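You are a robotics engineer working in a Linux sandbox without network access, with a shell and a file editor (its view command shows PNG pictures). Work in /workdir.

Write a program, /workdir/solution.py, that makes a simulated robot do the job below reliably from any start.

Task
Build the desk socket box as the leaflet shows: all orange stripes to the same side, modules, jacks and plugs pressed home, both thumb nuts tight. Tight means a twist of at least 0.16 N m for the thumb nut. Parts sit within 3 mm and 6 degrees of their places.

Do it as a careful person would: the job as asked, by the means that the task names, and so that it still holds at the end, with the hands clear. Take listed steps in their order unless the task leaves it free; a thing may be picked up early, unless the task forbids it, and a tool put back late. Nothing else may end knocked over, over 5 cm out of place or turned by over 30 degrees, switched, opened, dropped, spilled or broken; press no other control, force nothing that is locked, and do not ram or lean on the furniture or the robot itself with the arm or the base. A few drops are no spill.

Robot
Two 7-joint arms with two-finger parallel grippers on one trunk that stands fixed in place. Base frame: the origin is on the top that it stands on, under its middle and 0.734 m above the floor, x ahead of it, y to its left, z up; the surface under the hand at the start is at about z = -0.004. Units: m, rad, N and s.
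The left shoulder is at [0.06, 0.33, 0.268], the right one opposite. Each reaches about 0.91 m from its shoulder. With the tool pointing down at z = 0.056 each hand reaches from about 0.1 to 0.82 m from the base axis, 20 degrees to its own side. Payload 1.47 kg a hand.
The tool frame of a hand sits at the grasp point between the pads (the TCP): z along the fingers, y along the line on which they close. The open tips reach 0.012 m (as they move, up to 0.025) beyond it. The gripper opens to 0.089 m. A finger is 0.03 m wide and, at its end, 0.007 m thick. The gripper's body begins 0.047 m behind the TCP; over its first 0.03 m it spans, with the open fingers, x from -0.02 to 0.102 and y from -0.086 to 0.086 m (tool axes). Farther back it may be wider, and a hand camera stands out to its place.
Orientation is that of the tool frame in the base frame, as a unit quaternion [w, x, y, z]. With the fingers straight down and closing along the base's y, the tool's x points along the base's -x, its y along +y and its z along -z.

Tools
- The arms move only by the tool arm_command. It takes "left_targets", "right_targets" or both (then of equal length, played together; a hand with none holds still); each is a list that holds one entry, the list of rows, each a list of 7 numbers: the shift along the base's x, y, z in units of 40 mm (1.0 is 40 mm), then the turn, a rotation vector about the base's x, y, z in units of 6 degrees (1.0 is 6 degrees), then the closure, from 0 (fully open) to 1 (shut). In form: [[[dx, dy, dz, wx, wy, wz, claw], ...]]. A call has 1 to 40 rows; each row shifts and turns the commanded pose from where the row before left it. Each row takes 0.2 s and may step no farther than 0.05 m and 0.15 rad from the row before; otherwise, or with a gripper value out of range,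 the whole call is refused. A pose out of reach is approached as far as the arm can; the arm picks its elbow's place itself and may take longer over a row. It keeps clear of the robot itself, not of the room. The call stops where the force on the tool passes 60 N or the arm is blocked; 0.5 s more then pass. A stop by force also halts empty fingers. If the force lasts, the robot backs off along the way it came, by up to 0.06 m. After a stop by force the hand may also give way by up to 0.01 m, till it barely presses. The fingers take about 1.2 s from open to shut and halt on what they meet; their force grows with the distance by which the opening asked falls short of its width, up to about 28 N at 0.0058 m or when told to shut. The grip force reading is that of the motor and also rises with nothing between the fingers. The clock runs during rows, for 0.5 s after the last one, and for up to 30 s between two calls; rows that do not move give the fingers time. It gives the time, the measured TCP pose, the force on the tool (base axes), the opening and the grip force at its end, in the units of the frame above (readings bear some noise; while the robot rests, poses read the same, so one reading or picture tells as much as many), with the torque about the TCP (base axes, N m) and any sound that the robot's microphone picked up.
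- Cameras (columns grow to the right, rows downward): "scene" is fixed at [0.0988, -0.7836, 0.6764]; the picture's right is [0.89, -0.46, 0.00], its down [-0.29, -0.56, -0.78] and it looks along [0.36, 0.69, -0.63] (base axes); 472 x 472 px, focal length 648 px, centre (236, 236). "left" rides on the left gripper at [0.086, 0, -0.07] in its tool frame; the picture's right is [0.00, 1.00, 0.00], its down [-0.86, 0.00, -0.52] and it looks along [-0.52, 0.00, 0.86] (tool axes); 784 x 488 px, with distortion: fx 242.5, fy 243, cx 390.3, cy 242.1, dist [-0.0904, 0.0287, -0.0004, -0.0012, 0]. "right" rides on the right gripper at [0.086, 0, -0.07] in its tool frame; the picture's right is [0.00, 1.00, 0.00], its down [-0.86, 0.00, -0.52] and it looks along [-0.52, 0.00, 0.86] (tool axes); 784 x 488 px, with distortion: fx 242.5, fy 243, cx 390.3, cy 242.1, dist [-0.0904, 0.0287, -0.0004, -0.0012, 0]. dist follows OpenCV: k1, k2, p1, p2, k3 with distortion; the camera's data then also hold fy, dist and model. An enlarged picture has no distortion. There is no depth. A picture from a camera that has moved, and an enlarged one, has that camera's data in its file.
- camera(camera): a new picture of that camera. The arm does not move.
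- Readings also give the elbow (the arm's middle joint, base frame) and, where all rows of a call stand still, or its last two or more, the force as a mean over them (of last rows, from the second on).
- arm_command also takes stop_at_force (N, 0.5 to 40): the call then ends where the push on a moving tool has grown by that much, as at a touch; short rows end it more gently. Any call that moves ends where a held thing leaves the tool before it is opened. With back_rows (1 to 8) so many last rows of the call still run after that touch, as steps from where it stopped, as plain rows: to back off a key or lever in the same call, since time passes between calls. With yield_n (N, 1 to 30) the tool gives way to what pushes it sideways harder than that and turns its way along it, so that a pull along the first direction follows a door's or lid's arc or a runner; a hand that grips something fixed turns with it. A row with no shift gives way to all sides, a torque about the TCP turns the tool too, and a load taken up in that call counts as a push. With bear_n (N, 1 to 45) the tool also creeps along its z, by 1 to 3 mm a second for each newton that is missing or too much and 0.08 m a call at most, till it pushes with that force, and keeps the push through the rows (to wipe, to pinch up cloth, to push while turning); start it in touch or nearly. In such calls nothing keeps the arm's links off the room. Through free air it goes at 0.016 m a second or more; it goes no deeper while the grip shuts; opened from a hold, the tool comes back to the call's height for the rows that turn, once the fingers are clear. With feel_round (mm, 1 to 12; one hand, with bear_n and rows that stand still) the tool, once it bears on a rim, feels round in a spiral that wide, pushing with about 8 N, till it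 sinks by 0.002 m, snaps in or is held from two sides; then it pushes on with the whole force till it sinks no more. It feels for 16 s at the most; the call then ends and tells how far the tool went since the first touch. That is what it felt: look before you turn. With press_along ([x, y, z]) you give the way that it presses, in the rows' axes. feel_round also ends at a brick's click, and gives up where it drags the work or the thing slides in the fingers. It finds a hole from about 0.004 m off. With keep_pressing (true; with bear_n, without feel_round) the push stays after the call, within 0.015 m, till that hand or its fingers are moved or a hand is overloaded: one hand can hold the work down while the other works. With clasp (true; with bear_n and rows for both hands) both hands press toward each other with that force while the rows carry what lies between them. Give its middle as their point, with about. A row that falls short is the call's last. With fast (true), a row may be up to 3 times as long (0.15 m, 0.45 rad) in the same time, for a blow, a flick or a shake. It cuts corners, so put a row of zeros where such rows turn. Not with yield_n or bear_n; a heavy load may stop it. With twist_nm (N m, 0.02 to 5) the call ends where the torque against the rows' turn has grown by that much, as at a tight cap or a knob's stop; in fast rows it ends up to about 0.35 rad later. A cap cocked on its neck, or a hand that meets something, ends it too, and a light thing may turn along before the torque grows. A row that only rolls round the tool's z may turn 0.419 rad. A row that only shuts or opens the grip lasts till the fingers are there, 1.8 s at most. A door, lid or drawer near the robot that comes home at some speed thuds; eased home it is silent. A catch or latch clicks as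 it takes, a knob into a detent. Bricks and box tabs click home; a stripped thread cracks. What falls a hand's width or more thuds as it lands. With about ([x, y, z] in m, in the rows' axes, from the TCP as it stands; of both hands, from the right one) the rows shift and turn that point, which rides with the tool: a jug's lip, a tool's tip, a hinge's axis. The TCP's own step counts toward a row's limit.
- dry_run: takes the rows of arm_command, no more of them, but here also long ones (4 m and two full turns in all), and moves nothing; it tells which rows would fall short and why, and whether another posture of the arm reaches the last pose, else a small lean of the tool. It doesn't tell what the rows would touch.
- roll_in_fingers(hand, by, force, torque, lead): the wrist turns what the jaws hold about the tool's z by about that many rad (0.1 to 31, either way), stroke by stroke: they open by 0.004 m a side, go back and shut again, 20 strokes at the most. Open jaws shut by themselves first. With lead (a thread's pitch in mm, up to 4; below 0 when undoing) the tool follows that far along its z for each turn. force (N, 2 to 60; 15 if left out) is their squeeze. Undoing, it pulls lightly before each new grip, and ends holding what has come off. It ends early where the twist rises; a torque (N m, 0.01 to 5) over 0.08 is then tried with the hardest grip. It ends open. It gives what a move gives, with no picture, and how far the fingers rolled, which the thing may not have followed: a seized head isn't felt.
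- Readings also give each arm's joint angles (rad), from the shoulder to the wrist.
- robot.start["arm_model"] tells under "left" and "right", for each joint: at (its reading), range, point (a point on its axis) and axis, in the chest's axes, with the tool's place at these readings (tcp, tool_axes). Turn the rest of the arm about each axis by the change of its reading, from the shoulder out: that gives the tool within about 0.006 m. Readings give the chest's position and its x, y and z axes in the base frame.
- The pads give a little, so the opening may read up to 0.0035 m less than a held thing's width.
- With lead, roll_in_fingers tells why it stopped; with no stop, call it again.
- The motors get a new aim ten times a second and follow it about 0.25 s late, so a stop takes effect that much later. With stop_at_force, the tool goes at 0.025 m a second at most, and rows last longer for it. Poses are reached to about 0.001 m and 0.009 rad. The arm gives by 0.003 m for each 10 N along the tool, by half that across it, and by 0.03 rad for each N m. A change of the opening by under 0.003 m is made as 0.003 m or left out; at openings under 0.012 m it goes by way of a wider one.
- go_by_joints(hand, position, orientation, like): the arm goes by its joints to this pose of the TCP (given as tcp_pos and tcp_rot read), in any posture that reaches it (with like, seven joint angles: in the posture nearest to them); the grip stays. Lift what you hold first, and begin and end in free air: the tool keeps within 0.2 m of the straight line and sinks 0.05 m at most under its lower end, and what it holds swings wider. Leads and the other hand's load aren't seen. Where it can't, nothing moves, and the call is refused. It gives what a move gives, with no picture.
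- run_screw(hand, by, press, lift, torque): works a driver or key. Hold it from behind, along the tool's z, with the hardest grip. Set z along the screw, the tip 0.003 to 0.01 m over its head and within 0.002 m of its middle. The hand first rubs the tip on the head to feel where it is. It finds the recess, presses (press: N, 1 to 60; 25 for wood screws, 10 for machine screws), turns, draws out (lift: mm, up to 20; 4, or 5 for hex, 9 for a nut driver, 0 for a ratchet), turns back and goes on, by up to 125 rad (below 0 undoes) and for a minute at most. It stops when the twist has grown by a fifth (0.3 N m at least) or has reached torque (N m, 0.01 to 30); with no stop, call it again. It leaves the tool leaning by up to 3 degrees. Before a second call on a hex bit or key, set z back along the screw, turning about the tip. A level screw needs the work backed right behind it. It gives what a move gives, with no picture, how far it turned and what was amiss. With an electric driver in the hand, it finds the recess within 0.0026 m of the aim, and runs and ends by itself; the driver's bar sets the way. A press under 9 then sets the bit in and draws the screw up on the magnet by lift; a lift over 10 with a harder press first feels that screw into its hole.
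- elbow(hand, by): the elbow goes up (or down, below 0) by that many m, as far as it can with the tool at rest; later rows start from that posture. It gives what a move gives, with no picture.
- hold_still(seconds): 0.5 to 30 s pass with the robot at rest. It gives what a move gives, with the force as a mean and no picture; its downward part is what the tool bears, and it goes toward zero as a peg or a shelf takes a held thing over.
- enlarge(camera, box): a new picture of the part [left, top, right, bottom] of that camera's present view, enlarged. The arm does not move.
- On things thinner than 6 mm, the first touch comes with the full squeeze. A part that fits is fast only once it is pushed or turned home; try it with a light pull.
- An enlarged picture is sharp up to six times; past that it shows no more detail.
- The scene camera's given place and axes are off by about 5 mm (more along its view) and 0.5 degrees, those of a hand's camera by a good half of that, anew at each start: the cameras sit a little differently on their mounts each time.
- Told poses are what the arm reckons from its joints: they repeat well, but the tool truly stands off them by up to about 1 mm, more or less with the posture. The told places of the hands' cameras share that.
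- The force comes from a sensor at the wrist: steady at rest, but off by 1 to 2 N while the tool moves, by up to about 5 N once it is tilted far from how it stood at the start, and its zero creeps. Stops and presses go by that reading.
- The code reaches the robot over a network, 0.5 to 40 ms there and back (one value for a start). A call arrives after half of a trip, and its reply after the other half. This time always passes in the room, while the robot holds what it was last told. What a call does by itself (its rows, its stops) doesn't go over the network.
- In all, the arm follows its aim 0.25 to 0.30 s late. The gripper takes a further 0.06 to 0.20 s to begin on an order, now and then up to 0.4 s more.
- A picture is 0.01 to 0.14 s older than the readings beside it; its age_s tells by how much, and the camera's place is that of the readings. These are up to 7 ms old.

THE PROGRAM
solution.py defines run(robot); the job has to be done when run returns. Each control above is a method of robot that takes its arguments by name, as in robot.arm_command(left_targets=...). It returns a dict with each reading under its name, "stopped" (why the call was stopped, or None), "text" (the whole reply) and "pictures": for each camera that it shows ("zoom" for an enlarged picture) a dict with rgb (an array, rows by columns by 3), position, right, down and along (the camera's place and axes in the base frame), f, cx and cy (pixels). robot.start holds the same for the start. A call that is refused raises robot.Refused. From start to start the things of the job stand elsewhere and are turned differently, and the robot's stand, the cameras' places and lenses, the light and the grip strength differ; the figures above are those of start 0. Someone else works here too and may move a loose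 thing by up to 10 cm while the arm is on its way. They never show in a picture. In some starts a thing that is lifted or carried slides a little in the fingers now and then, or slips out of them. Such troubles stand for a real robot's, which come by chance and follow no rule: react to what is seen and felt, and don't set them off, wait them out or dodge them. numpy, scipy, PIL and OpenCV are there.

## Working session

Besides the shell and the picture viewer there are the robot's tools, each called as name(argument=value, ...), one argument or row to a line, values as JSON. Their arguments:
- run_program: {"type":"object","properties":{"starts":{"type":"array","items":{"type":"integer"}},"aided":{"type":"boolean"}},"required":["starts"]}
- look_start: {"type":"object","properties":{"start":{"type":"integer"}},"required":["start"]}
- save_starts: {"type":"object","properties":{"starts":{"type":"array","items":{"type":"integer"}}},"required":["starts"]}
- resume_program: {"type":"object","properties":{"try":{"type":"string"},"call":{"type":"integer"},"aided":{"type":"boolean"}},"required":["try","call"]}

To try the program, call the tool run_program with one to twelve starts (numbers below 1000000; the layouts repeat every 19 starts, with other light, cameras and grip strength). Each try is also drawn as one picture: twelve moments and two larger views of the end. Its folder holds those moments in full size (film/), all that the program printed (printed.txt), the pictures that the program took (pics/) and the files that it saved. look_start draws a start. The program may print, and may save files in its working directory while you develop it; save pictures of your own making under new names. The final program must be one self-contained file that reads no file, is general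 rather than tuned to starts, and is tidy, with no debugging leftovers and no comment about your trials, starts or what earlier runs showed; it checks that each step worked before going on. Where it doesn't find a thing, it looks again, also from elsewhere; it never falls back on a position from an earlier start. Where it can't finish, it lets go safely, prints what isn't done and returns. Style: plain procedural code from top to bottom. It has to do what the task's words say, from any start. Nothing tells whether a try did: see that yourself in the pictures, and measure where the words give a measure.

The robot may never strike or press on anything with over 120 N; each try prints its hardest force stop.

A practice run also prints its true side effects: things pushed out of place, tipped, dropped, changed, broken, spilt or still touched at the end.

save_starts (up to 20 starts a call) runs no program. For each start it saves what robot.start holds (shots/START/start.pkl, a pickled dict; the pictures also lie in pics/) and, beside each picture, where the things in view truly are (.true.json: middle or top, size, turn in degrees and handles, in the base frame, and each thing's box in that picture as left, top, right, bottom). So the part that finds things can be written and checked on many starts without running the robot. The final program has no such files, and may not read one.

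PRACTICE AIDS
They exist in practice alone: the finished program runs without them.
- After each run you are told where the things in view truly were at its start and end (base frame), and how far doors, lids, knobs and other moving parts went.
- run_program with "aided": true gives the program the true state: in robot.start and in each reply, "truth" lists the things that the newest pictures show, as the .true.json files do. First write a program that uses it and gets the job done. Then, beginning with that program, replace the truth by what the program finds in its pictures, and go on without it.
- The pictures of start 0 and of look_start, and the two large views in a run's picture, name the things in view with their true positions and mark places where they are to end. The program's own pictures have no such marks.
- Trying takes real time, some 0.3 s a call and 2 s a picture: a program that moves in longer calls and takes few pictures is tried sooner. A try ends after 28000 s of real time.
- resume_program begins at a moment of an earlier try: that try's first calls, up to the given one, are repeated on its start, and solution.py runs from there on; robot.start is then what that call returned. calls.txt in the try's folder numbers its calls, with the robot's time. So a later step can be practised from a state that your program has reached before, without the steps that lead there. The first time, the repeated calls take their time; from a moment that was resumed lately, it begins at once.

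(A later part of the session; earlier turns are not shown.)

```bash
cd /workdir && cat src/70_plan.py; echo ------; sed -n 1,295p src/80_handle.py
```

```text
# ---------------------------------------------------------------- choosing grasps

SPARE = 0.012  # how much wider than a part the fingers come down on it
RELAY = 2.0  # the cost of putting a part down to take it anew


def grasps_across(part, closing, box):
    """Poses of the tool that close along an axis on a box of a part, each with its width, its flaws and its direction."""
    width, face = np.abs(closing) @ (box[1] - box[0]), box * (1 - np.abs(closing))
    cover, area = grid(*face, np.ptp(face, axis=0).max() / 16) - face.mean(0), np.prod(box[1] - box[0]) / width
    first, sideways = X if closing[2] else -Z, np.linspace(-10, 10, 9 if part.name == "thumb nut" else 5) * MM
    for angle in np.arange(0, 360, 5) * DEG:
        axes = turn(closing * angle) @ np.column_stack([np.cross(closing, first), closing, first])
        points = cover @ axes
        shifts, depths = (v.ravel() for v in np.meshgrid(sideways, points[:, 2].min() + np.r_[4:13:1.5, 14:30:3] * MM))
        held = (np.abs(points[:, 0] - shifts[:, None]) < 0.014) & (np.abs(points[:, 2] - depths[:, None] + 0.019) < 0.018)
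        share = held / np.maximum(held.sum(1, keepdims=True), 1)
        middles = share @ points
        leverage = np.sqrt(np.maximum(share @ (points ** 2).sum(1) - (middles ** 2).sum(1), 1e-12))
        aside = np.linalg.norm((middles @ axes.T + face.mean(0) - part.shape["middle"])[:, :2], axis=1)
        flaws = (3 * MM / leverage) ** 2 + 20e-6 / (held.mean(1) * area + 1e-9) + (aside / 0.012) ** 2 + (shifts / 0.025) ** 2 + (depths / 0.06) ** 2
        places = np.column_stack([shifts, 0 * shifts, depths - tip_of(width)]) @ axes.T + face.mean(0) + np.abs(closing) * box.mean(0)
        yield [(pose(axes, place), width, flaw) for place, flaw in zip(places, flaws) if flaw < 3 + 2 * (part.name == "thumb nut")]


def grasps_of(part):
    """Many poses of the tool on a part; those of a group differ only by a shift."""
    if part.kind.grasps is None:
        box = part.shape["boxes"][part.kind.grip]
        ways_to_close = [(X, box), (Y, box)]
        if part.name == "thumb nut":
            ways_to_close = [(Y, np.array([(-3.2, -12.1, 6), (3.2, 12.1, 14)]) * MM)]
        elif not part.kind.lies[2]:  # what lies on its side can be taken end to end as well
            half = np.r_[(7.3 * MM, 8.1 * MM) if part.name in JACKS else (4 * MM, 3 * MM), part.shape["hi"][2] / 2]
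            ways_to_close.append((Z, box_at(Z * half, half)))
        groups = [group for closing, box in ways_to_close for sign in (-1, 1) for group in grasps_across(part, sign * closing, box)]
        found = [(*grasp, i) for i, group in enumerate(groups) for grasp in group]
        part.kind.grasps = Record(**dict(zip(("poses", "widths", "flaws", "groups"), map(np.array, zip(*found)))))
    return part.kind.grasps


def some_of(grasps, chosen):
    return Record(**{key: values[chosen] for key, values in vars(grasps).items()})


def alike(part, t):
    """The poses in which a part looks the same as in t."""
    return np.array([t @ pose(turn(Z * 2 * np.pi * i / part.kind.turns)) for i in range(part.kind.turns)])


def heights(tools, widths):
    """How high the lowest point of the shut hand is at each pose."""
    lowest = np.zeros(len(tools))
    for width in np.unique(widths):
        middles, radii = hand_balls(width)
        same = widths == width
        lowest[same] = (tools[same, 2, :3] @ middles.T - radii - 2 * MM * (radii > 0.01)).min(1) + tools[same, 2, 3]
    return lowest - 2.2 * MM * np.abs(2 * tools[:, 2, 0] * tools[:, 2, 2])


def hold_costs(cell, part, poses, grasps, spare=SPARE, ease=8 * MM):
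    """What it costs each arm to hold a part at each of some poses by each grasp; without end where it can't."""
    costs = np.full((len(poses), 2, len(grasps.poses)), np.inf)
    upward = np.einsum("ni,gij->ngj", poses[:, 2, :3], grasps.poses[:, :3, :3])
    n, g = np.nonzero((upward[..., 2] < -0.05) & (np.abs(upward[..., 1]) < 0.6))
    height = heights(poses[n] @ grasps.poses[g], grasps.widths[g]) - cell.desk
    n, g, height = (v[height > 1.2 * MM] for v in (n, g, height))
    tools, gap = poses[n] @ grasps.poses[g], np.zeros(len(n))
    boxes = obstacles(cell, part)
    tall = [box for box in boxes if apply(box[0], box[1][1])[2] > 0.09]
    for width in np.unique(grasps.widths[g]):
        same = grasps.widths[g] == width
        checks = ((0, width, boxes), (0, width + spare, boxes), (0.04, width + spare, tall), (0.085, width + spare, tall))
        gap[same] = np.min([hand_gaps(shifted(tools[same], Z * rise), opening, some, ease) for rise, opening, some in checks], 0)
    n, g, height, tools, gap = (v[gap > 0] for v in (n, g, height, tools, gap))
    if len(n):
        _, first, group = np.unique(n * 10 ** 6 + grasps.groups[g], return_index=True, return_inverse=True)
        awkward = np.arccos(np.clip(-tools[:, 2, 2], -1, 1)) ** 2 + 3 * ramp(height, 2.5 * MM, 1.2 * MM) + 8 * ramp(np.abs(tools[:, 2, 1]), 0.2, 0.6)
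        for side, arm in enumerate(cell.arms):
            q, slack = joints_for(arm, tools[first])
            lifted, slack_lifted = joints_for(arm, shifted(tools[first], Z * 0.085), q)
            other = parked_solids(other_of(cell, arm))
            apart = np.min([arm_gaps(arm, q, boxes + other + [desk_top(cell, 0)]), arm_gaps(arm, lifted, tall + other),
                            *[hand_gaps(shifted(tools[first], Z * rise), WIDEST, other, 0.05) for rise in (0, 0.1)]], 0)
            room = np.minimum(gap * 8 * MM / ease, apart[group] - 5 * MM)
            costs[n, side, g] = strain(np.minimum(slack, slack_lifted)[group], room) + awkward + (1 - apart[group] / 0.05) + misgiving(arm, tools)
    return costs


def free_spots(cell, part, count, rests, favour):
    """Poses by chance in which a part could rest in the open, well within the desk, mostly on its favoured faces."""
    places = grid((0.13, -0.47, 0), (0.52, 0.37, 0), 0.015) + Z * (cell.desk + 0.01)
    size = np.linalg.norm(part.shape["hi"] - part.shape["lo"]) / 2
    room = room_at(places, obstacles(cell, part) + cell.reserved, size + 0.06) - size
    chance = np.clip(room - 0.012, 1e-6, None) ** 3
    likely = favour * np.array([1 + 6 * (abs(t[2, 2]) > 0.99) + 6 * (abs(t[2, :3] @ part.kind.lies) > 0.9) for t in rests])
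    picks = zip(cell.dice.choice(places, count, p=chance / chance.sum()), cell.dice.choice(len(rests), count, p=likely / likely.sum()))
    spots = []
    for place, i in picks:
        t = pose(turn(Z * cell.dice.uniform(0, 2 * np.pi))) @ rests[i]
        spots.append(shifted(t, (place - apply(t, part.shape["middle"])) * (1, 1, 0) + Z * cell.desk))
    return np.array(spots)


def from_above(tools):
    """Whether the fingers point downward and close about level."""
    return (tools[..., 2, 2] < -0.05) & (np.abs(tools[..., 2, 1]) < 0.3)


def seat_costs(cell, part, seats, grasps):
    """The costs of bringing a part to each of the seats; an upright hand, or else one with its camera on top, sees them best."""
    camera_side = grasps.poses[:, 2, 0]
    slant = np.where(camera_side > 0, 2.5, 12) * camera_side ** 2 + 1.5 * np.abs(camera_side)
    costs = hold_costs(cell, part, shifted(seats, Z * part.kind.proud), grasps, 6 * MM, 3 * MM)
    if part.name == "thumb nut":  # an upright hand turns it on through the next two of its like poses
        slant = np.where(np.abs(camera_side) < 1e-4, 0, np.inf)
        costs = np.max([np.roll(costs, i, 0) for i in range(3)], 0)
    return costs + slant + grasps.flaws


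def plan_relays(cell, part, grasps, here, there):
    """Spots to put a part down on the way, a choice of its grasps, and what it costs to go on by each spot and grasp.
    A part that lies on its face can only be laid on its side from a little over the desk."""
    lift = 0.02 * (part.pose[2, 2] < -0.9)
    resting = [t @ grasps.poses for t in part.shape["rests"]]
    clearance = np.array([np.where(from_above(tools), heights(tools, grasps.widths), -1) for tools in resting]) - 2 * MM
    ends = np.array([np.isfinite(costs).any((0, 1)) for costs in (here, there)])
    order = np.argsort(grasps.flaws + np.minimum(here.min((0, 1)), 9) + np.minimum(there.min((0, 1)), 9))
    marks = np.column_stack([grasps.groups, *(clearance > 0), *(clearance > -lift), *ends])
    few = order[np.unique(marks[order], axis=0, return_index=True)[1]]
    grasps, there = some_of(grasps, few), there[..., few]
    spots = free_spots(cell, part, 150, part.shape["rests"], 8 ** ((clearance > -lift) @ ends.T).sum(1))
    taking = laying = hold_costs(cell, part, spots, grasps)
    if lift:
        laying = np.minimum(taking, hold_costs(cell, part, shifted(spots, Z * lift), grasps) + RELAY)
    onward = there
    for _ in range(3):
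        from_spots = (taking + grasps.flaws + onward.min(0)).min((1, 2))
        onward = np.vstack([there, laying + RELAY + from_spots[:, None, None]])
    return spots, few, onward


def plan_move(cell, part, seats):
    """The next move of a part on its best way to one of the seats, at once or by a spot on the desk; without seats, its best grasp."""
    grasps, starts = grasps_of(part), alike(part, part.pose)
    here = hold_costs(cell, part, starts, grasps) + grasps.flaws
    goals, onward = (seats, seat_costs(cell, part, seats, grasps)) if len(seats) else (starts, here)
    direct, there = (here.min(0) + onward.min(0)).min(), onward.min()  # dev
    if len(seats) and (here.min(0) + onward.min(0)).min() > RELAY + onward.min() + 1.0:
        spots, few, onward = plan_relays(cell, part, grasps, here, onward)
        goals, grasps, here = np.vstack([seats, spots]), some_of(grasps, few), here[..., few]
    total = here.min(0) + onward.min(0)
    side, g = np.unravel_index(np.argmin(total), total.shape)
    log("plan", part.name, total[side, g], "direct", direct, "here", here.min(), "there", there)  # dev
    if np.isinf(total[side, g]):
        raise Setback("found no way to carry the %s" % part.name)
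    goal = np.argmin(onward[:, side, g])
    return Record(arm=cell.arms[side], start=starts[np.argmin(here[:, side, g])], grasp=grasps.poses[g], width=grasps.widths[g],
                  goal=goals[goal], seat=goal if goal < len(seats) else None)


def spot_for_load(cell, arm):
    """Where the held part is best put down as it sits in the fingers; if need be, aslant or from a little over the desk."""
    part, aslant = arm.held, pose(DOWN) @ arm.in_hand
    grasp = Record(poses=inverse(arm.in_hand)[None], widths=np.array([arm.width]), groups=np.zeros(1, int))
    for rests in (part.shape["rests"], [shifted(aslant, -Z * bottom_of(part.shape, aslant))]):
        spots = free_spots(cell, part, 600, rests, 0.01 + from_above(rests @ grasp.poses))
        costs = np.min([hold_costs(cell, part, shifted(spots, Z * lift), grasp)[:, cell.arms.index(arm), 0] + 600 * lift
                        for lift in (0, 5 * MM, 15 * MM)], 0)
        if np.isfinite(costs.min()):
            return spots[np.argmin(costs + 2 * np.linalg.norm(spots[:, :3, 3] - arm.tool[:3, 3], axis=1))]
    raise Setback("found no place to put the %s down" % part.name)


------
# ---------------------------------------------------------------- picking up and putting down

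HEAVY = 3  # N, far more than any loose part weighs


def around(shape, t, margin):
    return apply(t, corners(shape["lo"] - margin, shape["hi"] + margin))


def descend(cell, arm, target, force, slowly=6 * MM):
    """Moves the tool over the target and, in the plane of its pads, down to it, the last bit slowly, or till it touches something."""
    up = (Z - target[2, 1] * target[:3, 1]) / (1 - target[2, 1] ** 2)
    over = shifted(target, up * max(arm.tool[2, 3] - target[2, 3] - 2 * MM, 0))
    near = shifted(target, up * min(slowly, over[2, 3] - target[2, 3]))
    rows = rows_through(arm.tool, [over, near], arm.opening, 5 * MM) + rows_through(near, [target], arm.opening, 1.5 * MM)
    return command(cell, arm, rows, stop_at_force=force)


def rise(cell, arm, height):
    return glide(cell, arm, shifted(arm.tool, Z * min(height, 6 * MM)), shifted(arm.tool, Z * height), stride=0.015)


def nearest_alike(part, t, wanted):
    """Pose t, or one in which the part looks the same, nearest to the wanted pose."""
    return min(alike(part, t), key=lambda other: off_by(other, wanted))


def closest_fit(cell, view, part):
    """The pose of a part in a close picture; it may lie on another face than it seemed, or lean on something."""
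    guess = settled(cell, part.shape, part.pose)
    t = rated_fit(view, part.shape, guess, (3 * MM, 3 * MM, 1 * MM, 0, 0, 5 * DEG))[1]
    rating, _, t = best_turned(view, [part.name], t, 0.5)
    rating *= ramp(bottom_of(part.shape, t) - cell.desk, -5 * MM, -2 * MM)
    log("closest", rating, (bottom_of(part.shape, t) - cell.desk) / MM)  # dev
    if rating < 0.78:
        better, tumbled = best_tumbled(cell, view, part.name, t, 0.5)
        if better * odds(part.name, tumbled) > rating * odds(part.name, t) + 0.05:
            rating, t = better, tumbled
    better, leaning = rated_fit(view, part.shape, t, (3 * MM, 3 * MM, 3 * MM, 8 * DEG, 8 * DEG, 5 * DEG), 0.5)
    return leaning if better > rating + 0.2 * (guess is not part.pose) and bottom_of(part.shape, leaning) > cell.desk - 3 * MM else t


def of_like_paint(view, part, t):
    """Those of a part's name and its family's whose paints agree with the picture about best."""
    names = [part.name] + [name for family in (MODULES, JACKS) if part.name in family for name in family if name != part.name]
    agreed = [max(in_sight(view, SHAPES[name], spun(part.shape, t, quarters))[1] for quarters in range(4)) for name in names]
    return [name for name, agreement in zip(names, agreed) if agreement > max(agreed) - 0.13]


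def inspect(cell, arm, part):
    """Looks closely at a part on the desk and at its surroundings; it has to be there, and be what it seemed."""
    middle = centre_of(part)
    take_in(cell, view_of(cell, arm, middle + corners((-0.07, -0.07, 0), (0.07, 0.07, 0))))
    if part.pose is None or np.linalg.norm(centre_of(part) - middle) > 0.02:
        raise Setback("the %s isn't where it was" % part.name)
    view = view_of(cell, arm, around(part.shape, part.pose, 8 * MM))
    judge_paints(cell, view, part)
    if part.setbacks and in_sight(view, part.shape, part.pose)[0] < 0.6:  # it is hidden from here, so the last pictures have to do
        return
    t = closest_fit(cell, view, part)
    rating, name, t = best_turned(view, of_like_paint(view, part, t) if odds(part.name, t) == 1 else [part.name], t, 0.5)
    log("inspect", part.name, "->", name, rating, rating, rating, (t[:3, 3] - part.pose[:3, 3]) / MM, turn_between(part.pose, t) / DEG)  # dev
    if name != part.name or rating < 0.8 * SURE:
        lose(part)
        for other in cell.parts:
            if other.name == name and not other.seated and rating > SURE:
                other.pose, other.rating = t, rating
        raise Setback("the %s isn't what it seemed" % part.name)
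    part.pose, part.rating = t, rating


def look_at_load(cell, arm, trust=0.15, least=0.4):
    """Finds how the held part sits in the fingers; it counts as having slid only where that fits the picture better by the trust in the hold."""
    part, middle = arm.held, apply(arm.in_hand, arm.held.shape["middle"])
    view = view_of(cell, arm, around(part.shape, arm.tool @ arm.in_hand, 8 * MM))
    view["camera"] = arm.camera
    set_screens(view, [(np.eye(4), box) for box in hand_screens(arm.width)])
    span = np.array([4 * MM, 0.8 * MM, 4 * MM, 1.5 * DEG, 6 * DEG, 1.5 * DEG])
    t, share = fit_pose(view, part.shape, arm.in_hand, 0.3 * span, (0.15 * MM, 0.1 * MM, 0.15 * MM, 0.2 * DEG, 0.2 * DEG, 0.1 * DEG))
    shifts = [(0, 0), (0, 7), (-6, 3), (6, 3)] + [(0, -7), (0, 14), (0, 21), (-7, 11), (7, 11)] * (share < 0.5)
    angles = [-11, 0, 11] + [-33, -22, 22, 33] * (share < 0.5)
    slides = [np.array([x * MM, 0, z * MM, 0, angle * DEG, 0]) for x, z in shifts for angle in angles]
    slid, better = max((fit_pose(view, part.shape, nudged(arm.in_hand, slide, middle), span, 0.4 * span) for slide in slides),
                       key=lambda fit: fit[1] - 3 * off_by(fit[0], t))
    log("load", part.name, share, (apply(t, part.shape["middle"]) - middle) / MM, turn_between(arm.in_hand, t) / DEG, "or", better, (apply(slid, part.shape["middle"]) - middle) / MM, turn_between(arm.in_hand, slid)[1] / DEG)  # dev
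    if better > share + trust + 3 * off_by(slid, t):
        log("SLID")  # dev
        t, share = slid, better
    if share < least:
        raise Setback("can't see how the %s sits in the fingers" % part.name)
    arm.in_hand = nearest_alike(part, t, arm.in_hand)


def pick(cell, part, move):
    """Takes a part from the desk by the planned grasp."""
    arm, tool = move.arm, move.start @ move.grasp
    lowest = heights(tool[None], np.array([move.width]))[0]
    reach(cell, arm, shifted(tool, Z * (max(top_of(part.shape, part.pose) + 0.012, cell.desk + 0.048) - lowest)), move.width + SPARE)
    inspect(cell, arm, part)
    start = nearest_alike(part, part.pose, move.start)
    tool = start @ move.grasp
    if off_by(start, move.start) > 0.035 or hand_gaps(tool[None], move.width + SPARE, obstacles(cell, part))[0] < -1 * MM:
        raise Setback("the %s needs another grasp" % part.name)
    unloaded = arm.force
    arrived(arm, descend(cell, arm, tool, 6), tool, 3.5 * MM)
    set_opening(cell, arm, 0)
    log("gripped", part.name, arm.width / MM, "of", move.width / MM, "off", (arm.tool[:3, 3] - tool[:3, 3]) / MM, turn_between(tool, arm.tool) / DEG, arm.force, DEV["reply"][arm.hand + "_grip_force"])  # dev
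    if not -4.5 * MM < arm.width - move.width < 1.5 * MM:
        lose(part)
        raise Setback("the fingers missed the %s" % part.name)
    arm.held, arm.in_hand, arm.grip_width = part, inverse(arm.tool) @ start, arm.width
    arm.in_hand = nudged(arm.in_hand, np.r_[0, -apply(arm.in_hand, move.grasp[:3, 3])[1], 0, np.cross(arm.in_hand[:3, :3] @ move.grasp[:3, 1], Y)], np.zeros(3))
    lose(part)
    if rise(cell, arm, 0.05)["stopped"] or unloaded[2] - arm.force[2] > HEAVY:
        descend(cell, arm, tool, 10)
        let_go(cell, arm, SPARE)
        lose(part)
        cell.housing.rating = SURE
        raise Setback("the %s hangs on to something" % part.name)
    log("weight", part.name, unloaded[2] - arm.force[2])  # dev
    look_at_load(cell, arm)


def let_go(cell, arm, spare):
    """Opens the fingers by a little and draws them up off the part, which stays as it is."""
    part = arm.held
    part.pose, part.rating, arm.held = arm.tool @ arm.in_hand, SURE, None
    set_opening(cell, arm, min(arm.width + 1.5 * MM + spare, WIDEST))
    rise(cell, arm, max(top_of(part.shape, part.pose) + 0.012 - heights(arm.tool[None], np.array([arm.width]))[0], 0.012))


def put_down(cell, arm, spot):
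    """Sets the held part down on the desk in this pose."""
    part = arm.held
    reach(cell, arm, shifted(spot, Z * 0.05) @ inverse(arm.in_hand))
    look_at_load(cell, arm, least=0)
    take_in(cell, view_of(cell, arm, apply(spot, part.shape["middle"]) + corners((-0.06, -0.06, 0), (0.06, 0.06, 0))))
    tool, boxes = spot @ inverse(arm.in_hand), solids(cell)
    if min(hand_gaps(tool[None], arm.width + SPARE, boxes)[0], load_gaps(tool[None], part.shape, arm.in_hand, boxes)[0]) < -1 * MM:
        raise Setback("there is no room to put the %s down" % part.name)
    for force in (3, 5):
        if arm.tool[2, 3] > tool[2, 3] + 3 * MM:
            descend(cell, arm, shifted(tool, -Z * 3 * MM), force, 7 * MM)
    log("put down", part.name, (arm.tool[2, 3] - tool[2, 3]) / MM, arm.force)  # dev
    if arm.tool[2, 3] > tool[2, 3] + 0.021:
        raise Setback("something lies where the %s was to be put down" % part.name)
    let_go(cell, arm, SPARE)
    part.pose = shifted(part.pose, Z * (cell.desk - bottom_of(part.shape, part.pose)))


# ---------------------------------------------------------------- seating and pressing

FIRMEST = 47  # N, more than any push fit takes
SEATING = 14  # N, enough to push a part that has snapped in right down


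def look_at_seat(cell, arm, seat, *ignore):
    """Fixes the housing's pose from a close picture of what is round a seat."""
    housing, middle = cell.housing, seat[:3, 3] * (1, 1, 0) + Z * 0.05
    at_end = abs(middle[0]) > 0.15
    view = view_of(cell, arm, apply(housing.pose, middle + corners((-0.04, -0.036, -0.05 * at_end), (0.04, 0.036, 0))))
    screen_off(cell, view, housing)
    shape, guess = dict(assembly(cell, *ignore), middle=middle, spacing=2.5 * MM), shifted(housing.pose, Z * (cell.desk - housing.pose[2, 3]))
    span, sigma = (5 * MM, 5 * MM, 0.7 * MM, 0, 0, 1.5 * DEG), (4 * MM, 4 * MM, 0.4 * MM, 0, 0, 1 * DEG)
    t, share = fit_pose(view, shape, guess, span, sigma)
    for step in SPREAD[1:25] * (0.012, 0.012, 0, 0, 0, 3 * DEG) if share < 0.7 else []:
        other, better = fit_pose(view, shape, nudged(guess, step, apply(guess, middle)), span, sigma)
        if better > share + 0.03:
            t, share = other, better
    log("seat seen", share, (apply(t, middle) - apply(guess, middle)) / MM, turn_between(housing.pose, t)[2] / DEG)  # dev
    if share < 0.4:
        raise Setback("the housing isn't where it was")
    move_housing(cell, t)
    return view


def over_seat(cell, arm, seat, height):
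    """The pose of the tool that holds its part this high over the seat."""
    return shifted(cell.housing.pose @ seat, Z * height) @ inverse(arm.in_hand)


def height_over(cell, arm, seat):
    return (arm.tool @ arm.in_hand)[2, 3] - (cell.housing.pose @ seat)[2, 3]


def line_up(cell, arm, seat, trust):
    """Brings the held part just over where it enters, checking both by sight."""
    entry = arm.held.kind.entry
    reach(cell, arm, over_seat(cell, arm, seat, entry + 0.014))
    for _ in range(3):
        look_at_load(cell, arm, trust)
        look_at_seat(cell, arm, seat)
        if off_by(arm.tool, over_seat(cell, arm, seat, entry + 0.014)) < 3.5 * MM:
            break
        travel(cell, arm, over_seat(cell, arm, seat, entry + 0.014))
    room = hand_gaps(over_seat(cell, arm, seat, arm.held.kind.proud)[None], arm.width + 3 * MM, obstacles(cell))[0]
    if room < -1.5 * MM:
        raise Setback("the %s sits badly in the fingers" % arm.held.name)
    glide(cell, arm, *[over_seat(cell, arm, seat, entry + height) for height in (9 * MM, 3.5 * MM)], stride=2 * MM, stop_at_force=8)


def insert(cell, arm, seat):
    """Lowers the held part into its seat, feeling for the hole where it meets a rim; tells whether it may be let go."""
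    kind, unloaded = arm.held.kind, arm.force
    log("lined up", (inverse(cell.housing.pose @ seat) @ arm.tool @ arm.in_hand)[:3, 3] / MM, turn_between(cell.housing.pose @ seat, arm.tool @ arm.in_hand) / DEG, "lean", np.arccos(-arm.tool[2, 2]) / DEG)  # dev
    stages = [(0, kind.entry + 1.5 * MM), (0, kind.entry - 4 * MM), (0, kind.proud)]
    if arm.held.name == "end cap":  # drawn outward against its stud, it gets past the housing's edge
        stages[2:2] = [(2 * MM, kind.entry - 6 * MM), (2 * MM, kind.entry - 13 * MM)]
    glide(cell, arm, *[over_seat(cell, arm, seat @ pose(place=X * out), height) for out, height in stages], stride=1.6 * MM, stop_at_force=12)
    log("inserted", (inverse(cell.housing.pose @ seat) @ arm.tool @ arm.in_hand)[:3, 3] / MM, arm.force)  # dev
    for force, rim in ((14, np.inf), (20, 0.78 * kind.entry), (26, kind.entry - 11 * MM)):
        height = height_over(cell, arm, seat)
        if height < kind.guided or "snap" in cell.heard:
            break
        if height > rim:
            stay(cell, arm, 3, bear_n=10, feel_round=3, press_along=[0, 0, -1])
            log("felt", (inverse(cell.housing.pose @ seat) @ arm.tool @ arm.in_hand)[:3, 3] / MM, arm.force)  # dev
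        else:
            nudge(cell, arm, Z * (kind.proud - height - 0.4 * MM * (force - 10)), 1.6 * MM, stop_at_force=force)
            log("pushed", (inverse(cell.housing.pose @ seat) @ arm.tool @ arm.in_hand)[:3, 3] / MM, arm.force)  # dev
    if height_over(cell, arm, seat) > kind.guided and "snap" not in cell.heard:
        return False
    if arm.held.name == "stick light":  # it is too slim to stand under a finger tip
        push_home(cell, arm, unloaded, SEATING)
        arm.in_hand = inverse(arm.tool) @ cell.housing.pose @ seat
    return True


def press_poses(part):
    """Poses of the tool whose finger tips stand on a point of a part's top; on the switch they stand either side of the rocker."""
    width, yaws = (0.028, (90, 270)) if part.name == "switch module" else (0.0, range(0, 360, 30))
    stances = [(0, 0), (0, -6), (0, 6)] + [(lean, -12.5 * np.sign(lean)) for lean in (-40, -30, -20, -10, 10, 20, 30)]
    found = [(pose(turn(Z * yaw * DEG) @ DOWN @ turn(Y * lean * DEG), Z * 3.5 * MM) @ pose(place=(-x * MM, 0, 3.5 * MM - tip_of(width))),
              width, 0.01 * x ** 2 + 0.5 * (yaw % 90 > 0)) for yaw in yaws for lean, x in stances]
    poses, widths, flaws = map(np.array, zip(*found))
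    return Record(poses=poses, widths=widths, flaws=flaws, groups=np.arange(len(poses)))


def plan_press(cell, part, tops):
    """The arm, the tool's pose and the opening that best press on a part's top, which may go on through some more poses."""
    presses = press_poses(part)
    costs = hold_costs(cell, part, tops, presses, 0, 2 * MM).max(0) + presses.flaws + part.setbacks * cell.dice.random(len(presses.poses))
    costs += [[3 * off_by(arm.tool, tops[0] @ t) for t in presses.poses] for arm in cell.arms]
    side, best = np.unravel_index(np.argmin(costs), costs.shape)
    if np.isinf(costs[side, best]):
        raise Setback("found no way to press the %s" % part.name)
    return cell.arms[side], tops[0] @ presses.poses[best], presses.widths[best]


def push_home(cell, arm, unloaded, enough):
    """Pushes down harder and harder, till the part has snapped in and bears enough or the force is spent, and eases off.
    The arm gives outward under the load, so it is steered back all the while."""
    start, pushed = arm.tool[:3, 3], np.zeros(3)
    inward = unit((arm.shoulder - start) * (1, 1, 0))
    for _ in range(12):
        force = arm.force - unloaded
        if force[2] > (enough if "snap" in cell.heard else FIRMEST) or arm.tool[2, 3] < start[2] - 0.018:
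            break
        step = (start - arm.tool[:3, 3] + force * 0.5 * MM) * (1, 1, 0) + (0.2 * inward - Z) * 4.5 * MM
        if arm.opening:  # loaded fingers are left as they stand
            arm.opening = arm.width
        stopped = nudge(cell, arm, step, 1.3 * MM)["stopped"]
        log("pressed", (arm.tool[:3, 3] - start) / MM, arm.force - unloaded, arm.width / MM, pushed / MM, pushed @ inward / MM)  # dev
        pushed = np.zeros(3) if stopped else pushed + step
        if stopped:
            break
    nudge(cell, arm, Z * 4 * MM * (not arm.held) + Z * (arm.tool[2, 3] - start[2]) - pushed, 6 * MM)


def press(cell, part):
    """Presses a part home with the finger tips, and then feels that it has stayed down. An end cap is only felt, beside its stud."""
    is_cap = part.name == "end cap"
    top = part.shape["boxes"][part.kind.grip, 1, 2] if part.name in MODULES else part.shape["hi"][2]
    points = [(0.019, 0, top), (0.019, 0, top - 8 * MM)] if is_cap else [Z * top]
    arm, tool, opening = plan_press(cell, part, np.array([cell.housing.pose @ part.seat @ pose(place=point) for point in points]))
    reach(cell, arm, shifted(tool, Z * (part.kind.entry + (20 if part.setbacks else 4) * MM)), opening)
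    unloaded = arm.force
    for pushes in range(4):
        descend(cell, arm, shifted(tool, -Z * 6 * MM), 4, 0.016)
        proud = arm.tool[2, 3] - tool[2, 3]
        log("press touch", (arm.tool[:3, 3] - tool[:3, 3]) / MM, arm.force - unloaded)  # dev
        astray = not -3 * MM < proud < (part.kind.guided + 1 * MM if pushes or is_cap else part.kind.entry - 1 * MM)
        is_down = proud < (1.2 + 0.6 * pushes) * MM if "snap" in cell.heard else pushes > 1 and proud < 1.3 * MM
        part.home = not astray and (is_down or is_cap)
        if part.home or astray or pushes == 3:
            break
        push_home(cell, arm, unloaded, SEATING * (pushes + 1))
    rise(cell, arm, 0.02)
    if astray:
        lose(part)
        part.seat, cell.housing.rating = None, SURE
    if not part.home:
        raise Setback("the %s isn't home" % part.name)
```

View /workdir/runs/052_start155/film.png

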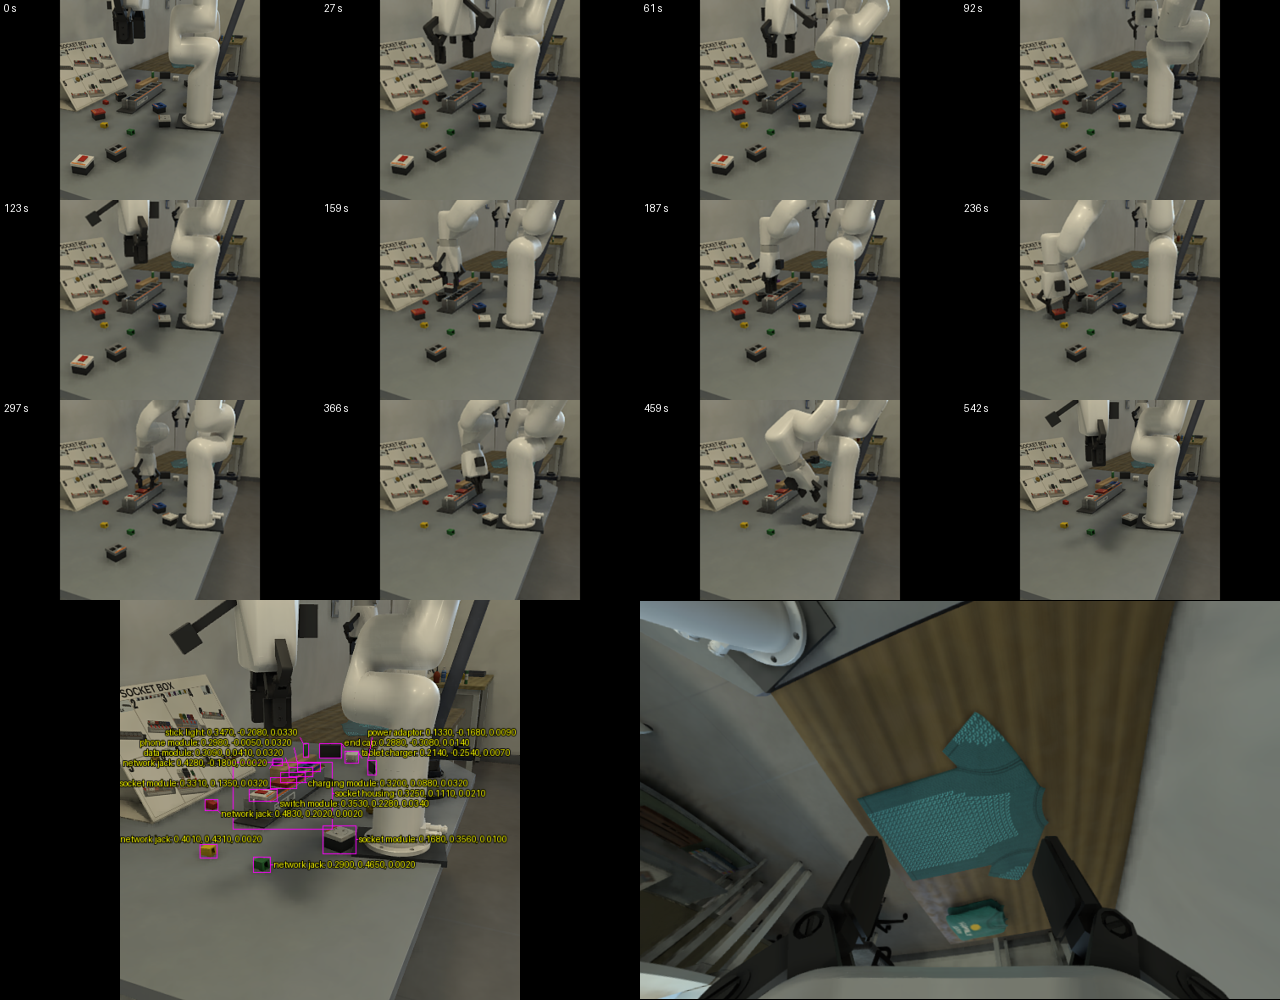

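```bash
cd /workdir && tail -75 runs/052_start155/calls.txt | tr '\n' ';' ; echo; echo; tail -90 runs/052_start160/calls.txt | tr '\n' ';'; echo; cat src/85_nuts.py src/87_room.py
```

```text
205 383.2 s arm_command;206 386.8 s arm_command;207 387.8 s arm_command;208 389.0 s arm_command;209 390.6 s go_by_joints;210 391.9 s arm_command;211 395.2 s arm_command;212 396.6 s arm_command;213 398.0 s arm_command;214 399.6 s arm_command;215 401.0 s arm_command;216 402.4 s arm_command;217 403.8 s arm_command;218 405.5 s arm_command;219 407.4 s arm_command;220 408.4 s arm_command;221 410.0 s arm_command;222 416.6 s go_by_joints;223 418.0 s arm_command;224 418.0 s enlarge;225 420.4 s enlarge;226 424.5 s arm_command;227 426.1 s arm_command;228 430.4 s arm_command;229 431.7 s go_by_joints;230 431.8 s dry_run;231 437.7 s go_by_joints;232 439.3 s go_by_joints;233 440.5 s go_by_joints;234 440.6 s dry_run;235 442.0 s arm_command;236 442.8 s arm_command;237 443.6 s arm_command;238 447.4 s arm_command;239 451.9 s arm_command;240 458.9 s go_by_joints;241 459.7 s arm_command;242 461.3 s arm_command;243 466.2 s arm_command;244 468.4 s go_by_joints;245 469.9 s go_by_joints;246 471.1 s go_by_joints;247 471.2 s dry_run;248 472.2 s arm_command;249 473.0 s arm_command;250 475.8 s arm_command;251 481.4 s go_by_joints;252 481.4 s dry_run;253 484.4 s dry_run;254 488.2 s arm_command;255 488.9 s arm_command;256 490.5 s arm_command;257 496.0 s go_by_joints;258 497.7 s go_by_joints;259 498.5 s arm_command;260 500.1 s arm_command;261 506.1 s go_by_joints;262 508.4 s go_by_joints;263 509.2 s arm_command;264 510.8 s arm_command;265 518.3 s go_by_joints;266 520.8 s go_by_joints;267 522.4 s go_by_joints;268 523.6 s go_by_joints;269 523.7 s dry_run;270 525.3 s arm_command;271 529.9 s arm_command;272 532.0 s go_by_joints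;273 533.4 s go_by_joints;274 533.5 s dry_run;275 537.4 s arm_command;276 538.8 s go_by_joints;277 538.9 s dry_run;278 541.4 s go_by_joints;279 542.2 s arm_command;

657 1199.8 s arm_command;658 1202.8 s arm_command;659 1202.8 s enlarge;660 1208.1 s arm_command;661 1215.1 s arm_command;662 1216.1 s arm_command;663 1218.8 s arm_command;664 1220.2 s arm_command;665 1227.2 s arm_command;666 1228.2 s arm_command;667 1230.9 s arm_command;668 1231.0 s enlarge;669 1236.0 s arm_command;670 1242.2 s arm_command;671 1243.3 s arm_command;672 1245.8 s arm_command;673 1245.8 s enlarge;674 1250.6 s arm_command;675 1252.0 s arm_command;676 1253.1 s arm_command;677 1253.9 s arm_command;678 1254.7 s arm_command;679 1255.5 s arm_command;680 1256.2 s arm_command;681 1257.0 s arm_command;682 1257.8 s arm_command;683 1258.6 s arm_command;684 1259.3 s arm_command;685 1260.5 s arm_command;686 1261.7 s arm_command;687 1262.9 s arm_command;688 1262.9 s enlarge;689 1268.5 s arm_command;690 1273.1 s arm_command;691 1275.7 s go_by_joints;692 1277.7 s go_by_joints;693 1279.0 s arm_command;694 1280.6 s arm_command;695 1284.8 s dry_run;696 1290.2 s arm_command;697 1291.7 s arm_command;698 1296.7 s arm_command;699 1296.7 s dry_run;700 1302.0 s arm_command;701 1303.2 s go_by_joints;702 1303.2 s dry_run;703 1308.6 s arm_command;704 1311.0 s go_by_joints;705 1312.6 s go_by_joints;706 1313.8 s go_by_joints;707 1313.8 s dry_run;708 1315.4 s arm_command;709 1323.3 s go_by_joints;710 1325.5 s go_by_joints;711 1327.0 s go_by_joints;712 1328.2 s go_by_joints;713 1328.2 s dry_run;714 1333.6 s arm_command;715 1337.1 s go_by_joints;716 1337.9 s arm_command;717 1339.4 s arm_command;718 1343.1 s dry_run;719 1348.3 s arm_command;720 1349.9 s arm_command;721 1355.4 s arm_command;722 1357.9 s go_by_joints;723 1359.5 s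 go_by_joints;724 1360.7 s go_by_joints;725 1360.7 s dry_run;726 1362.3 s arm_command;727 1368.3 s arm_command;728 1370.3 s go_by_joints;729 1371.7 s go_by_joints;730 1371.7 s dry_run;731 1377.3 s go_by_joints;732 1379.4 s arm_command;733 1379.4 s enlarge;734 1380.2 s enlarge;735 1381.4 s arm_command;736 1383.4 s arm_command;737 1390.3 s go_by_joints;738 1392.1 s arm_command;739 1398.5 s arm_command;740 1402.2 s go_by_joints;741 1404.4 s go_by_joints;742 1406.0 s go_by_joints;743 1407.1 s go_by_joints;744 1407.1 s dry_run;745 1408.7 s arm_command;746 1410.6 s arm_command;
# ---------------------------------------------------------------- the thumb nuts

NUT_GRIP = 4.5 * MM  # how far down a nut the finger tips take it
NUT_WIDTH, NUT_OPENING = 0.024, 0.031
SNUG, TIGHT, AMPLE = 0.13, 0.2, 0.26  # N m; a nut counts as tight with a reserve over the 0.16 asked for
LEAD = 1 * MM / (2 * np.pi)  # for each radian
START_TURN = 60 * DEG


def turning_pose(cell, seat, yaw, shift, height):
    """The tool on a nut at this height over its seat, shifted along the fingers' width."""
    level_of_tool = seat[:3, 3] + Z * (max(height, 0.5 * MM) + SHAPES["thumb nut"]["hi"][2] - NUT_GRIP + tip_of(NUT_WIDTH))
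    return cell.housing.pose @ pose(turn(Z * yaw) @ DOWN, level_of_tool) @ pose(place=X * shift)


def longest_stroke(cell, nut, seat):
    """The arm, the shift and the yaws of the longest clockwise stroke in which the hand keeps off everything."""
    yaws, found = -np.arange(0, 360, 5) * DEG, []
    for shift in (0, -9 * MM, 9 * MM):
        tools = np.array([turning_pose(cell, seat, yaw, shift, 0) for yaw in yaws])
        grasps = Record(poses=tools, widths=np.full(len(yaws), NUT_WIDTH), groups=np.arange(len(yaws)))
        for arm, costs in zip(cell.arms, hold_costs(cell, nut, pose()[None], grasps, NUT_OPENING - NUT_WIDTH, 1 * MM)[0]):
            for first, yaw in enumerate(yaws):
                free = np.roll(costs, -first)[:49]
                steps = (np.logical_and.accumulate(free < 3).sum() - 1) // 6 * 6
                found += [(steps - free[:steps + 1].mean() - 200 * abs(shift), arm, shift, yaw + yaws[:steps + 1])] * bool(steps > 0)
    if not found:
        raise Setback("there is no room to turn the nut")
    return max(found, key=lambda stroke: stroke[0])[1:]


def nut_height(cell, arm, nut, seat):
    """Sees how high the nut stands on its stud. Where the housing was seen a little off, the nut shows where the stud is."""
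    view = look_at_seat(cell, arm, seat, nut)
    home = cell.housing.pose @ seat
    guesses = [home @ pose(turn(Z * yaw * DEG), Z * height * MM) for yaw in (0, 10, 20) for height in (1, 5)]
    for span, play in ((1 * MM, 0.2 * MM), (5 * MM, 2 * MM)):
        t, share = max((fit_pose(view, nut.shape, guess, (span, span, 3 * MM, 0, 0, 6 * DEG), (play, play, 0.01, 0, 0, 0.3)) for guess in guesses),
                       key=lambda fit: fit[1])
        log("nut seen", share, (inverse(home) @ t)[:3, 3] / MM, turn_between(home, t)[2] / DEG % 30)  # dev
        if share > 0.6:
            break
    if share < 0.45:
        lose(nut)
        raise Setback("the nut isn't on its stud")
    move_housing(cell, shifted(cell.housing.pose, (t - home)[:3, 3] * (1, 1, 0)))
    nut.pose = t
    return t[2, 3] - home[2, 3]


def start_nut(cell, arm, seat):
    """Sets the held nut on its stud and turns it under a light push; tells whether it then stands a pull."""
    unloaded = arm.force
    glide(cell, arm, *[over_seat(cell, arm, seat, height) for height in (10 * MM, 2 * MM)], stride=1.3 * MM, stop_at_force=5)
    log("nut touch", (inverse(cell.housing.pose @ seat) @ arm.tool @ arm.in_hand)[:3, 3] / MM, arm.force - unloaded)  # dev
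    if not 4.3 * MM < height_over(cell, arm, seat) < 10 * MM:
        view_of(cell, arm, around(arm.held.shape, arm.tool @ arm.in_hand, 20 * MM))  # dev
        return False
    axis = (arm.tool @ arm.in_hand)[:3, 3]
    glide(cell, arm, *[nudged(arm.tool, np.r_[0, 0, -3 * MM, 0, 0, -angle], axis) for angle in np.linspace(0, START_TURN, 8)], stride=1.6 * MM)
    nudge(cell, arm, Z * 6 * MM, 1.6 * MM)
    pull = unloaded[2] - arm.force[2]
    log("nut pull", pull, (inverse(cell.housing.pose @ seat) @ arm.tool @ arm.in_hand)[:3, 3] / MM)  # dev
    nudge(cell, arm, -Z * 3 * MM, 1.6 * MM)
    return pull > 2


def grip_nut(cell, arm):
    set_opening(cell, arm, 0)
    if abs(arm.width - NUT_WIDTH) > 3 * MM:
        raise Setback("the fingers missed the nut")


def wrench(cell, arm, nut, sweep, bear):
    """Turns a snug nut on in small steps and never back, bearing down on it so that the housing stays put.
    Gives the angle turned and the greatest twist that the nut stood up to."""
    force, moment, housing, axis, greatest = arm.force, arm.moment, cell.housing.pose, nut.pose[:3, 3], 0.0
    grip_nut(cell, arm)
    poses = [nudged(arm.tool, np.r_[0, 0, 0, 0, 0, -angle], axis) for angle in np.arange(0, sweep + DEG, 3 * DEG)]
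    nudge(cell, arm, -Z * bear, 2 * MM)
    for before, after in zip(poses, poses[1:]):
        command(cell, arm, rows_through(before, [after], arm.opening, 0.045))
        twist = (arm.moment - moment + np.cross(arm.tool[:3, 3] - axis, arm.force - force))[2]
        log("wrench", turn_between(poses[0], arm.tool)[2] / DEG, twist, arm.force - force, arm.width / MM, (arm.tool[:3, 3] - after[:3, 3]) / MM)  # dev
        if SNUG - 0.03 < twist < greatest + 0.02:
            look_at_seat(cell, arm, nut.seat, nut)
        greatest = max(greatest, twist)
        if greatest > AMPLE or abs(turn_between(housing, cell.housing.pose)[2]) > 2 * DEG:
            break
    nudge(cell, arm, Z * bear, 2 * MM)
    return -turn_between(poses[0], arm.tool)[2], greatest


def tighten(cell, nut):
    """Screws a started nut down stroke by stroke till it is snug, and then wrenches it tight."""
    seat = nut.seat
    arm, shift, yaws = longest_stroke(cell, nut, seat)
    log("strokes", arm.hand, shift, yaws[[0, -1]] / DEG)  # dev
    reach(cell, arm, turning_pose(cell, seat, yaws[0], shift, 0.02), NUT_OPENING)
    height, snug, unseen, bear = 0.0, False, np.inf, 4 * MM
    for _ in range(int(12 * 2 * np.pi / np.ptp(yaws))):
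        if unseen > 6 or snug:
            height, unseen = nut_height(cell, arm, nut, seat), 0.0
        angles = np.arange(0, np.ptp(yaws) + DEG, 7.5 * DEG)
        poses = [turning_pose(cell, seat, yaws[0] - angle, shift, height - LEAD * angle) for angle in angles]
        if off_by(arm.tool, poses[0]) > 1.5 * MM:
            glide(cell, arm, poses[0], stride=4 * MM, stop_at_force=6)
        if snug and height < 1.2 * MM:
            done, twist = wrench(cell, arm, nut, min(np.ptp(yaws), 45 * DEG), bear)
            nut.home, snug = twist > TIGHT, twist > SNUG
            bear += 4 * MM * snug
        else:
            grip_nut(cell, arm)
            snug = bool(glide(cell, arm, *poses[1:], twist_nm=SNUG if height < 1.6 * MM else AMPLE)["stopped"])
            done = angles[np.argmin([off_by(arm.tool, t) for t in poses])]
            log("stroke", done / DEG, snug, height / MM, arm.force, arm.moment[2], arm.width / MM, DEV["reply"][arm.hand + "_grip_force"])  # dev
        height, unseen = height - LEAD * done, unseen + done
        set_opening(cell, arm, NUT_OPENING)
        if nut.home or bear > 13 * MM:
            break
        back = [turning_pose(cell, seat, yaws[0] - angle, shift, height) for angle in np.linspace(done, 0, int(done / 0.39) + 2)[1:]]
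        command(cell, arm, rows_through(arm.tool, back, arm.opening, 0.045, 0.44), fast=True)
    log("tightened", nut.home, height / MM)  # dev
    rise(cell, arm, 0.03)
    if not nut.home:
        raise Setback("the nut isn't tight")
    look_at_seat(cell, arm, seat, nut)


# ---------------------------------------------------------------- making room

def loose_parts(cell):
    return [part for part in cell.parts if part.pose is not None and not part.seated]


def drag_out(cell, part):
    """Sets the finger tips lightly on a part that they can't get round, and draws it toward the open."""
    inspect(cell, go_and_look(cell, centre_of(part), 0.24), part)
    middle, shifts = centre_of(part), np.array([turn(Z * bearing) @ X * 0.035 for bearing in np.arange(0, 360, 15) * DEG])
    ways = np.array([shifted(part.pose, shift * share) for shift in shifts for share in (0.2, 0.5, 1)])
    room = load_gaps(ways, part.shape, np.eye(4), obstacles(cell, part)).reshape(len(shifts), -1).sum(1)
    shift = shifts[np.argmax(room - 0.1 * np.linalg.norm(middle + shifts - (0.35, 0, 0), axis=1))]
    top = pose(turn(Z * np.arctan2(part.pose[1, 0], part.pose[0, 0])), (*middle[:2], top_of(part.shape, part.pose)))
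    arm, tool, opening = plan_press(cell, part, np.array([top, shifted(top, shift)]))
    reach(cell, arm, shifted(tool, Z * 0.04), opening)
    if descend(cell, arm, shifted(tool, -Z * 8 * MM), 3, 0.012)["stopped"]:
        nudge(cell, arm, shift, 2 * MM, bear_n=2.5, press_along=[0, 0, -1])
        log("dragged", part.name, shift, (arm.tool[:3, 3] - tool[:3, 3]) / MM, arm.force)  # dev
        part.pose = shifted(part.pose, (arm.tool[:3, 3] - tool[:3, 3]) * (1, 1, 0))
    rise(cell, arm, 0.06)
    inspect(cell, arm, part)


def move_aside(cell, part):
    try:
        move = plan_move(cell, part, [])
    except Setback:
        drag_out(cell, part)
        raise
    pick(cell, part, move)
    put_down(cell, move.arm, spot_for_load(cell, move.arm))


def movable_parts(cell):
    """The loose parts that lie on the desk."""
    return [part for part in loose_parts(cell) if bottom_of(part.shape, part.pose) < cell.desk + 6 * MM]


def clear_round(cell, place, *keep):
    """Moves one of the parts nearest to a hemmed-in place aside."""
    apart = {part: np.linalg.norm(centre_of(part) - place) for part in movable_parts(cell) if part not in keep}
    if min(apart.values(), default=1) < 0.13:
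        move_aside(cell, min(apart, key=lambda part: apart[part] * cell.dice.uniform(1, 1.5)))


def make_room(cell, part, seats):
    """Tries one of the things that may help where a part can't be carried to its seat."""
    if np.isinf(seat_costs(cell, part, seats, grasps_of(part)).min()):
        clear_round(cell, seats[0, :3, 3], part)
    elif part.setbacks % 2:
        clear_round(cell, centre_of(part), part)
    else:
        drag_out(cell, part)


def clear_seat(cell, part, seat):
    """Moves aside what reaches into the room that a part is to take."""
    room = [(cell.housing.pose @ seat, box, 0) for box in part.shape["boxes"]]
    for other in loose_parts(cell):
        if other is not part and other.pose is not None and load_gaps(other.pose[None], other.shape, np.eye(4), room)[0] < 4 * MM:
            move_aside(cell, other)


def cramped(cell, poses):
    """By how much the housing, at each of some poses, is too near the robot for an upright hand to work at ease."""
    spine = spread_over(poses, np.linspace(-STUD, STUD, 7)[:, None] * X * MM)
    posts = [(arm.shoulder, 0.26) for arm in cell.arms] + [(np.zeros(3), 0.16)]
    return np.max([radius - np.linalg.norm((spine - post)[..., :2], axis=2).min(1) for post, radius in posts], 0)


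def plan_slide(cell):
    """The shortest slide that takes the housing into the open: the poses on its way, and the parts that lie in it."""
    start = cell.housing.pose
    steps = np.array([(x, y, 0, 0, 0, yaw) for x, y, _ in grid((-0.17, -0.17, 0), (0.17, 0.17, 0), 0.02) for yaw in np.arange(-24, 25, 6) * DEG])
    ways = np.array([[nudged(start, step * share, start[:3, 3]) for share in np.linspace(0, 1, 6)] for step in steps])
    ends = spread_over(ways[:, -1], np.array([-0.186 * X, 0.186 * X]))[..., :2]
    good = (cramped(cell, ways[:, -1]) < -5 * MM) & ((ends > (0.05, -0.5)) & (ends < (0.52, 0.4))).all((1, 2))
    steps, ways = steps[good], ways[good]
    balls = np.array([(x, 0, 10, 40) for x in np.linspace(-150, 150, 11)] + [(x, y, 5, 12) for x in (-176, 176) for y in (-28, 28)]) * MM

    def meets(boxes):
        gap = gaps(ways.reshape(-1, 4, 4), balls[:, :3], balls[:, 3], boxes).reshape(len(ways), -1)
        return gap[:, 1:].min(1) < np.minimum(gap[:, 0], 8 * MM)

    movable = movable_parts(cell)
    blocked = np.array([meets([(part.pose, box, 0) for box in part.shape["boxes"]]) for part in movable]).reshape(len(movable), len(ways))
    costs = np.linalg.norm(steps * (1, 1, 0, 0, 0, 0.15), axis=1) + 0.05 * blocked.sum(0)
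    costs[meets(solids(cell, cell.housing, *cell.parts))] = np.inf
    if not np.isfinite(costs).any():
        raise Setback("found no better place for the housing")
    best = np.argmin(costs)
    log("slide", steps[best], [part.name for part, hit in zip(movable, blocked[:, best]) if hit])  # dev
    return ways[best], [part for part, hit in zip(movable, blocked[:, best]) if hit]


def slide_housing(cell):
    """Takes the housing by its sides and, bearing its weight, slides it clear of the robot's feet."""
    housing, width = cell.housing, 0.066
    poses, in_the_way = plan_slide(cell)
    cell.reserved = [(t, housing.shape["boxes"][0], 0.015) for t in poses]
    for part in in_the_way:
        move_aside(cell, part)
    cell.reserved = []
    found = [pose(turn(Z * yaw) @ DOWN @ turn(Y * lean * DEG), (x * MM, 0, 0.03)) @ pose(place=-Z * tip_of(width))
             for yaw in (0, np.pi) for lean in (-30, -15, 0, 15) for x in range(-96, 97, 24)]
    grasps = Record(poses=np.array(found), widths=np.full(len(found), width), groups=np.arange(len(found)))
    costs = hold_costs(cell, housing, poses, grasps).max(0) + 15 * np.abs(grasps.poses[:, 0, 3])
    costs[:, hand_gaps(grasps.poses, width, [(part.seat, box, 0) for part in seated_parts(cell) for box in part.shape["boxes"]]) < 3 * MM] = np.inf
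    side, best = np.unravel_index(np.argmin(costs), costs.shape)
    if np.isinf(costs[side, best]):
        clear_round(cell, centre_of(housing))
        raise Setback("found no hold on the housing")
    arm, tools = cell.arms[side], poses @ grasps.poses[best]
    reach(cell, arm, shifted(tools[0], Z * 0.05), width + SPARE)
    housing.rating = SURE
    look_at_seat(cell, arm, grasps.poses[best])
    if off_by(housing.pose, poses[0]) > 5 * MM:
        raise Setback("the housing isn't where it was")
    arrived(arm, descend(cell, arm, tools[0], 6), tools[0])
    set_opening(cell, arm, 0)
    glide(cell, arm, *shifted(tools, Z * 4 * MM), tools[-1], stride=4 * MM, stop_at_force=25)
    log("slid", arm.width, arm.force, off_by(arm.tool, tools[-1]))  # dev
    move_housing(cell, arm.tool @ inverse(grasps.poses[best]))
    set_opening(cell, arm, width + SPARE)
    rise(cell, arm, 0.05)
```

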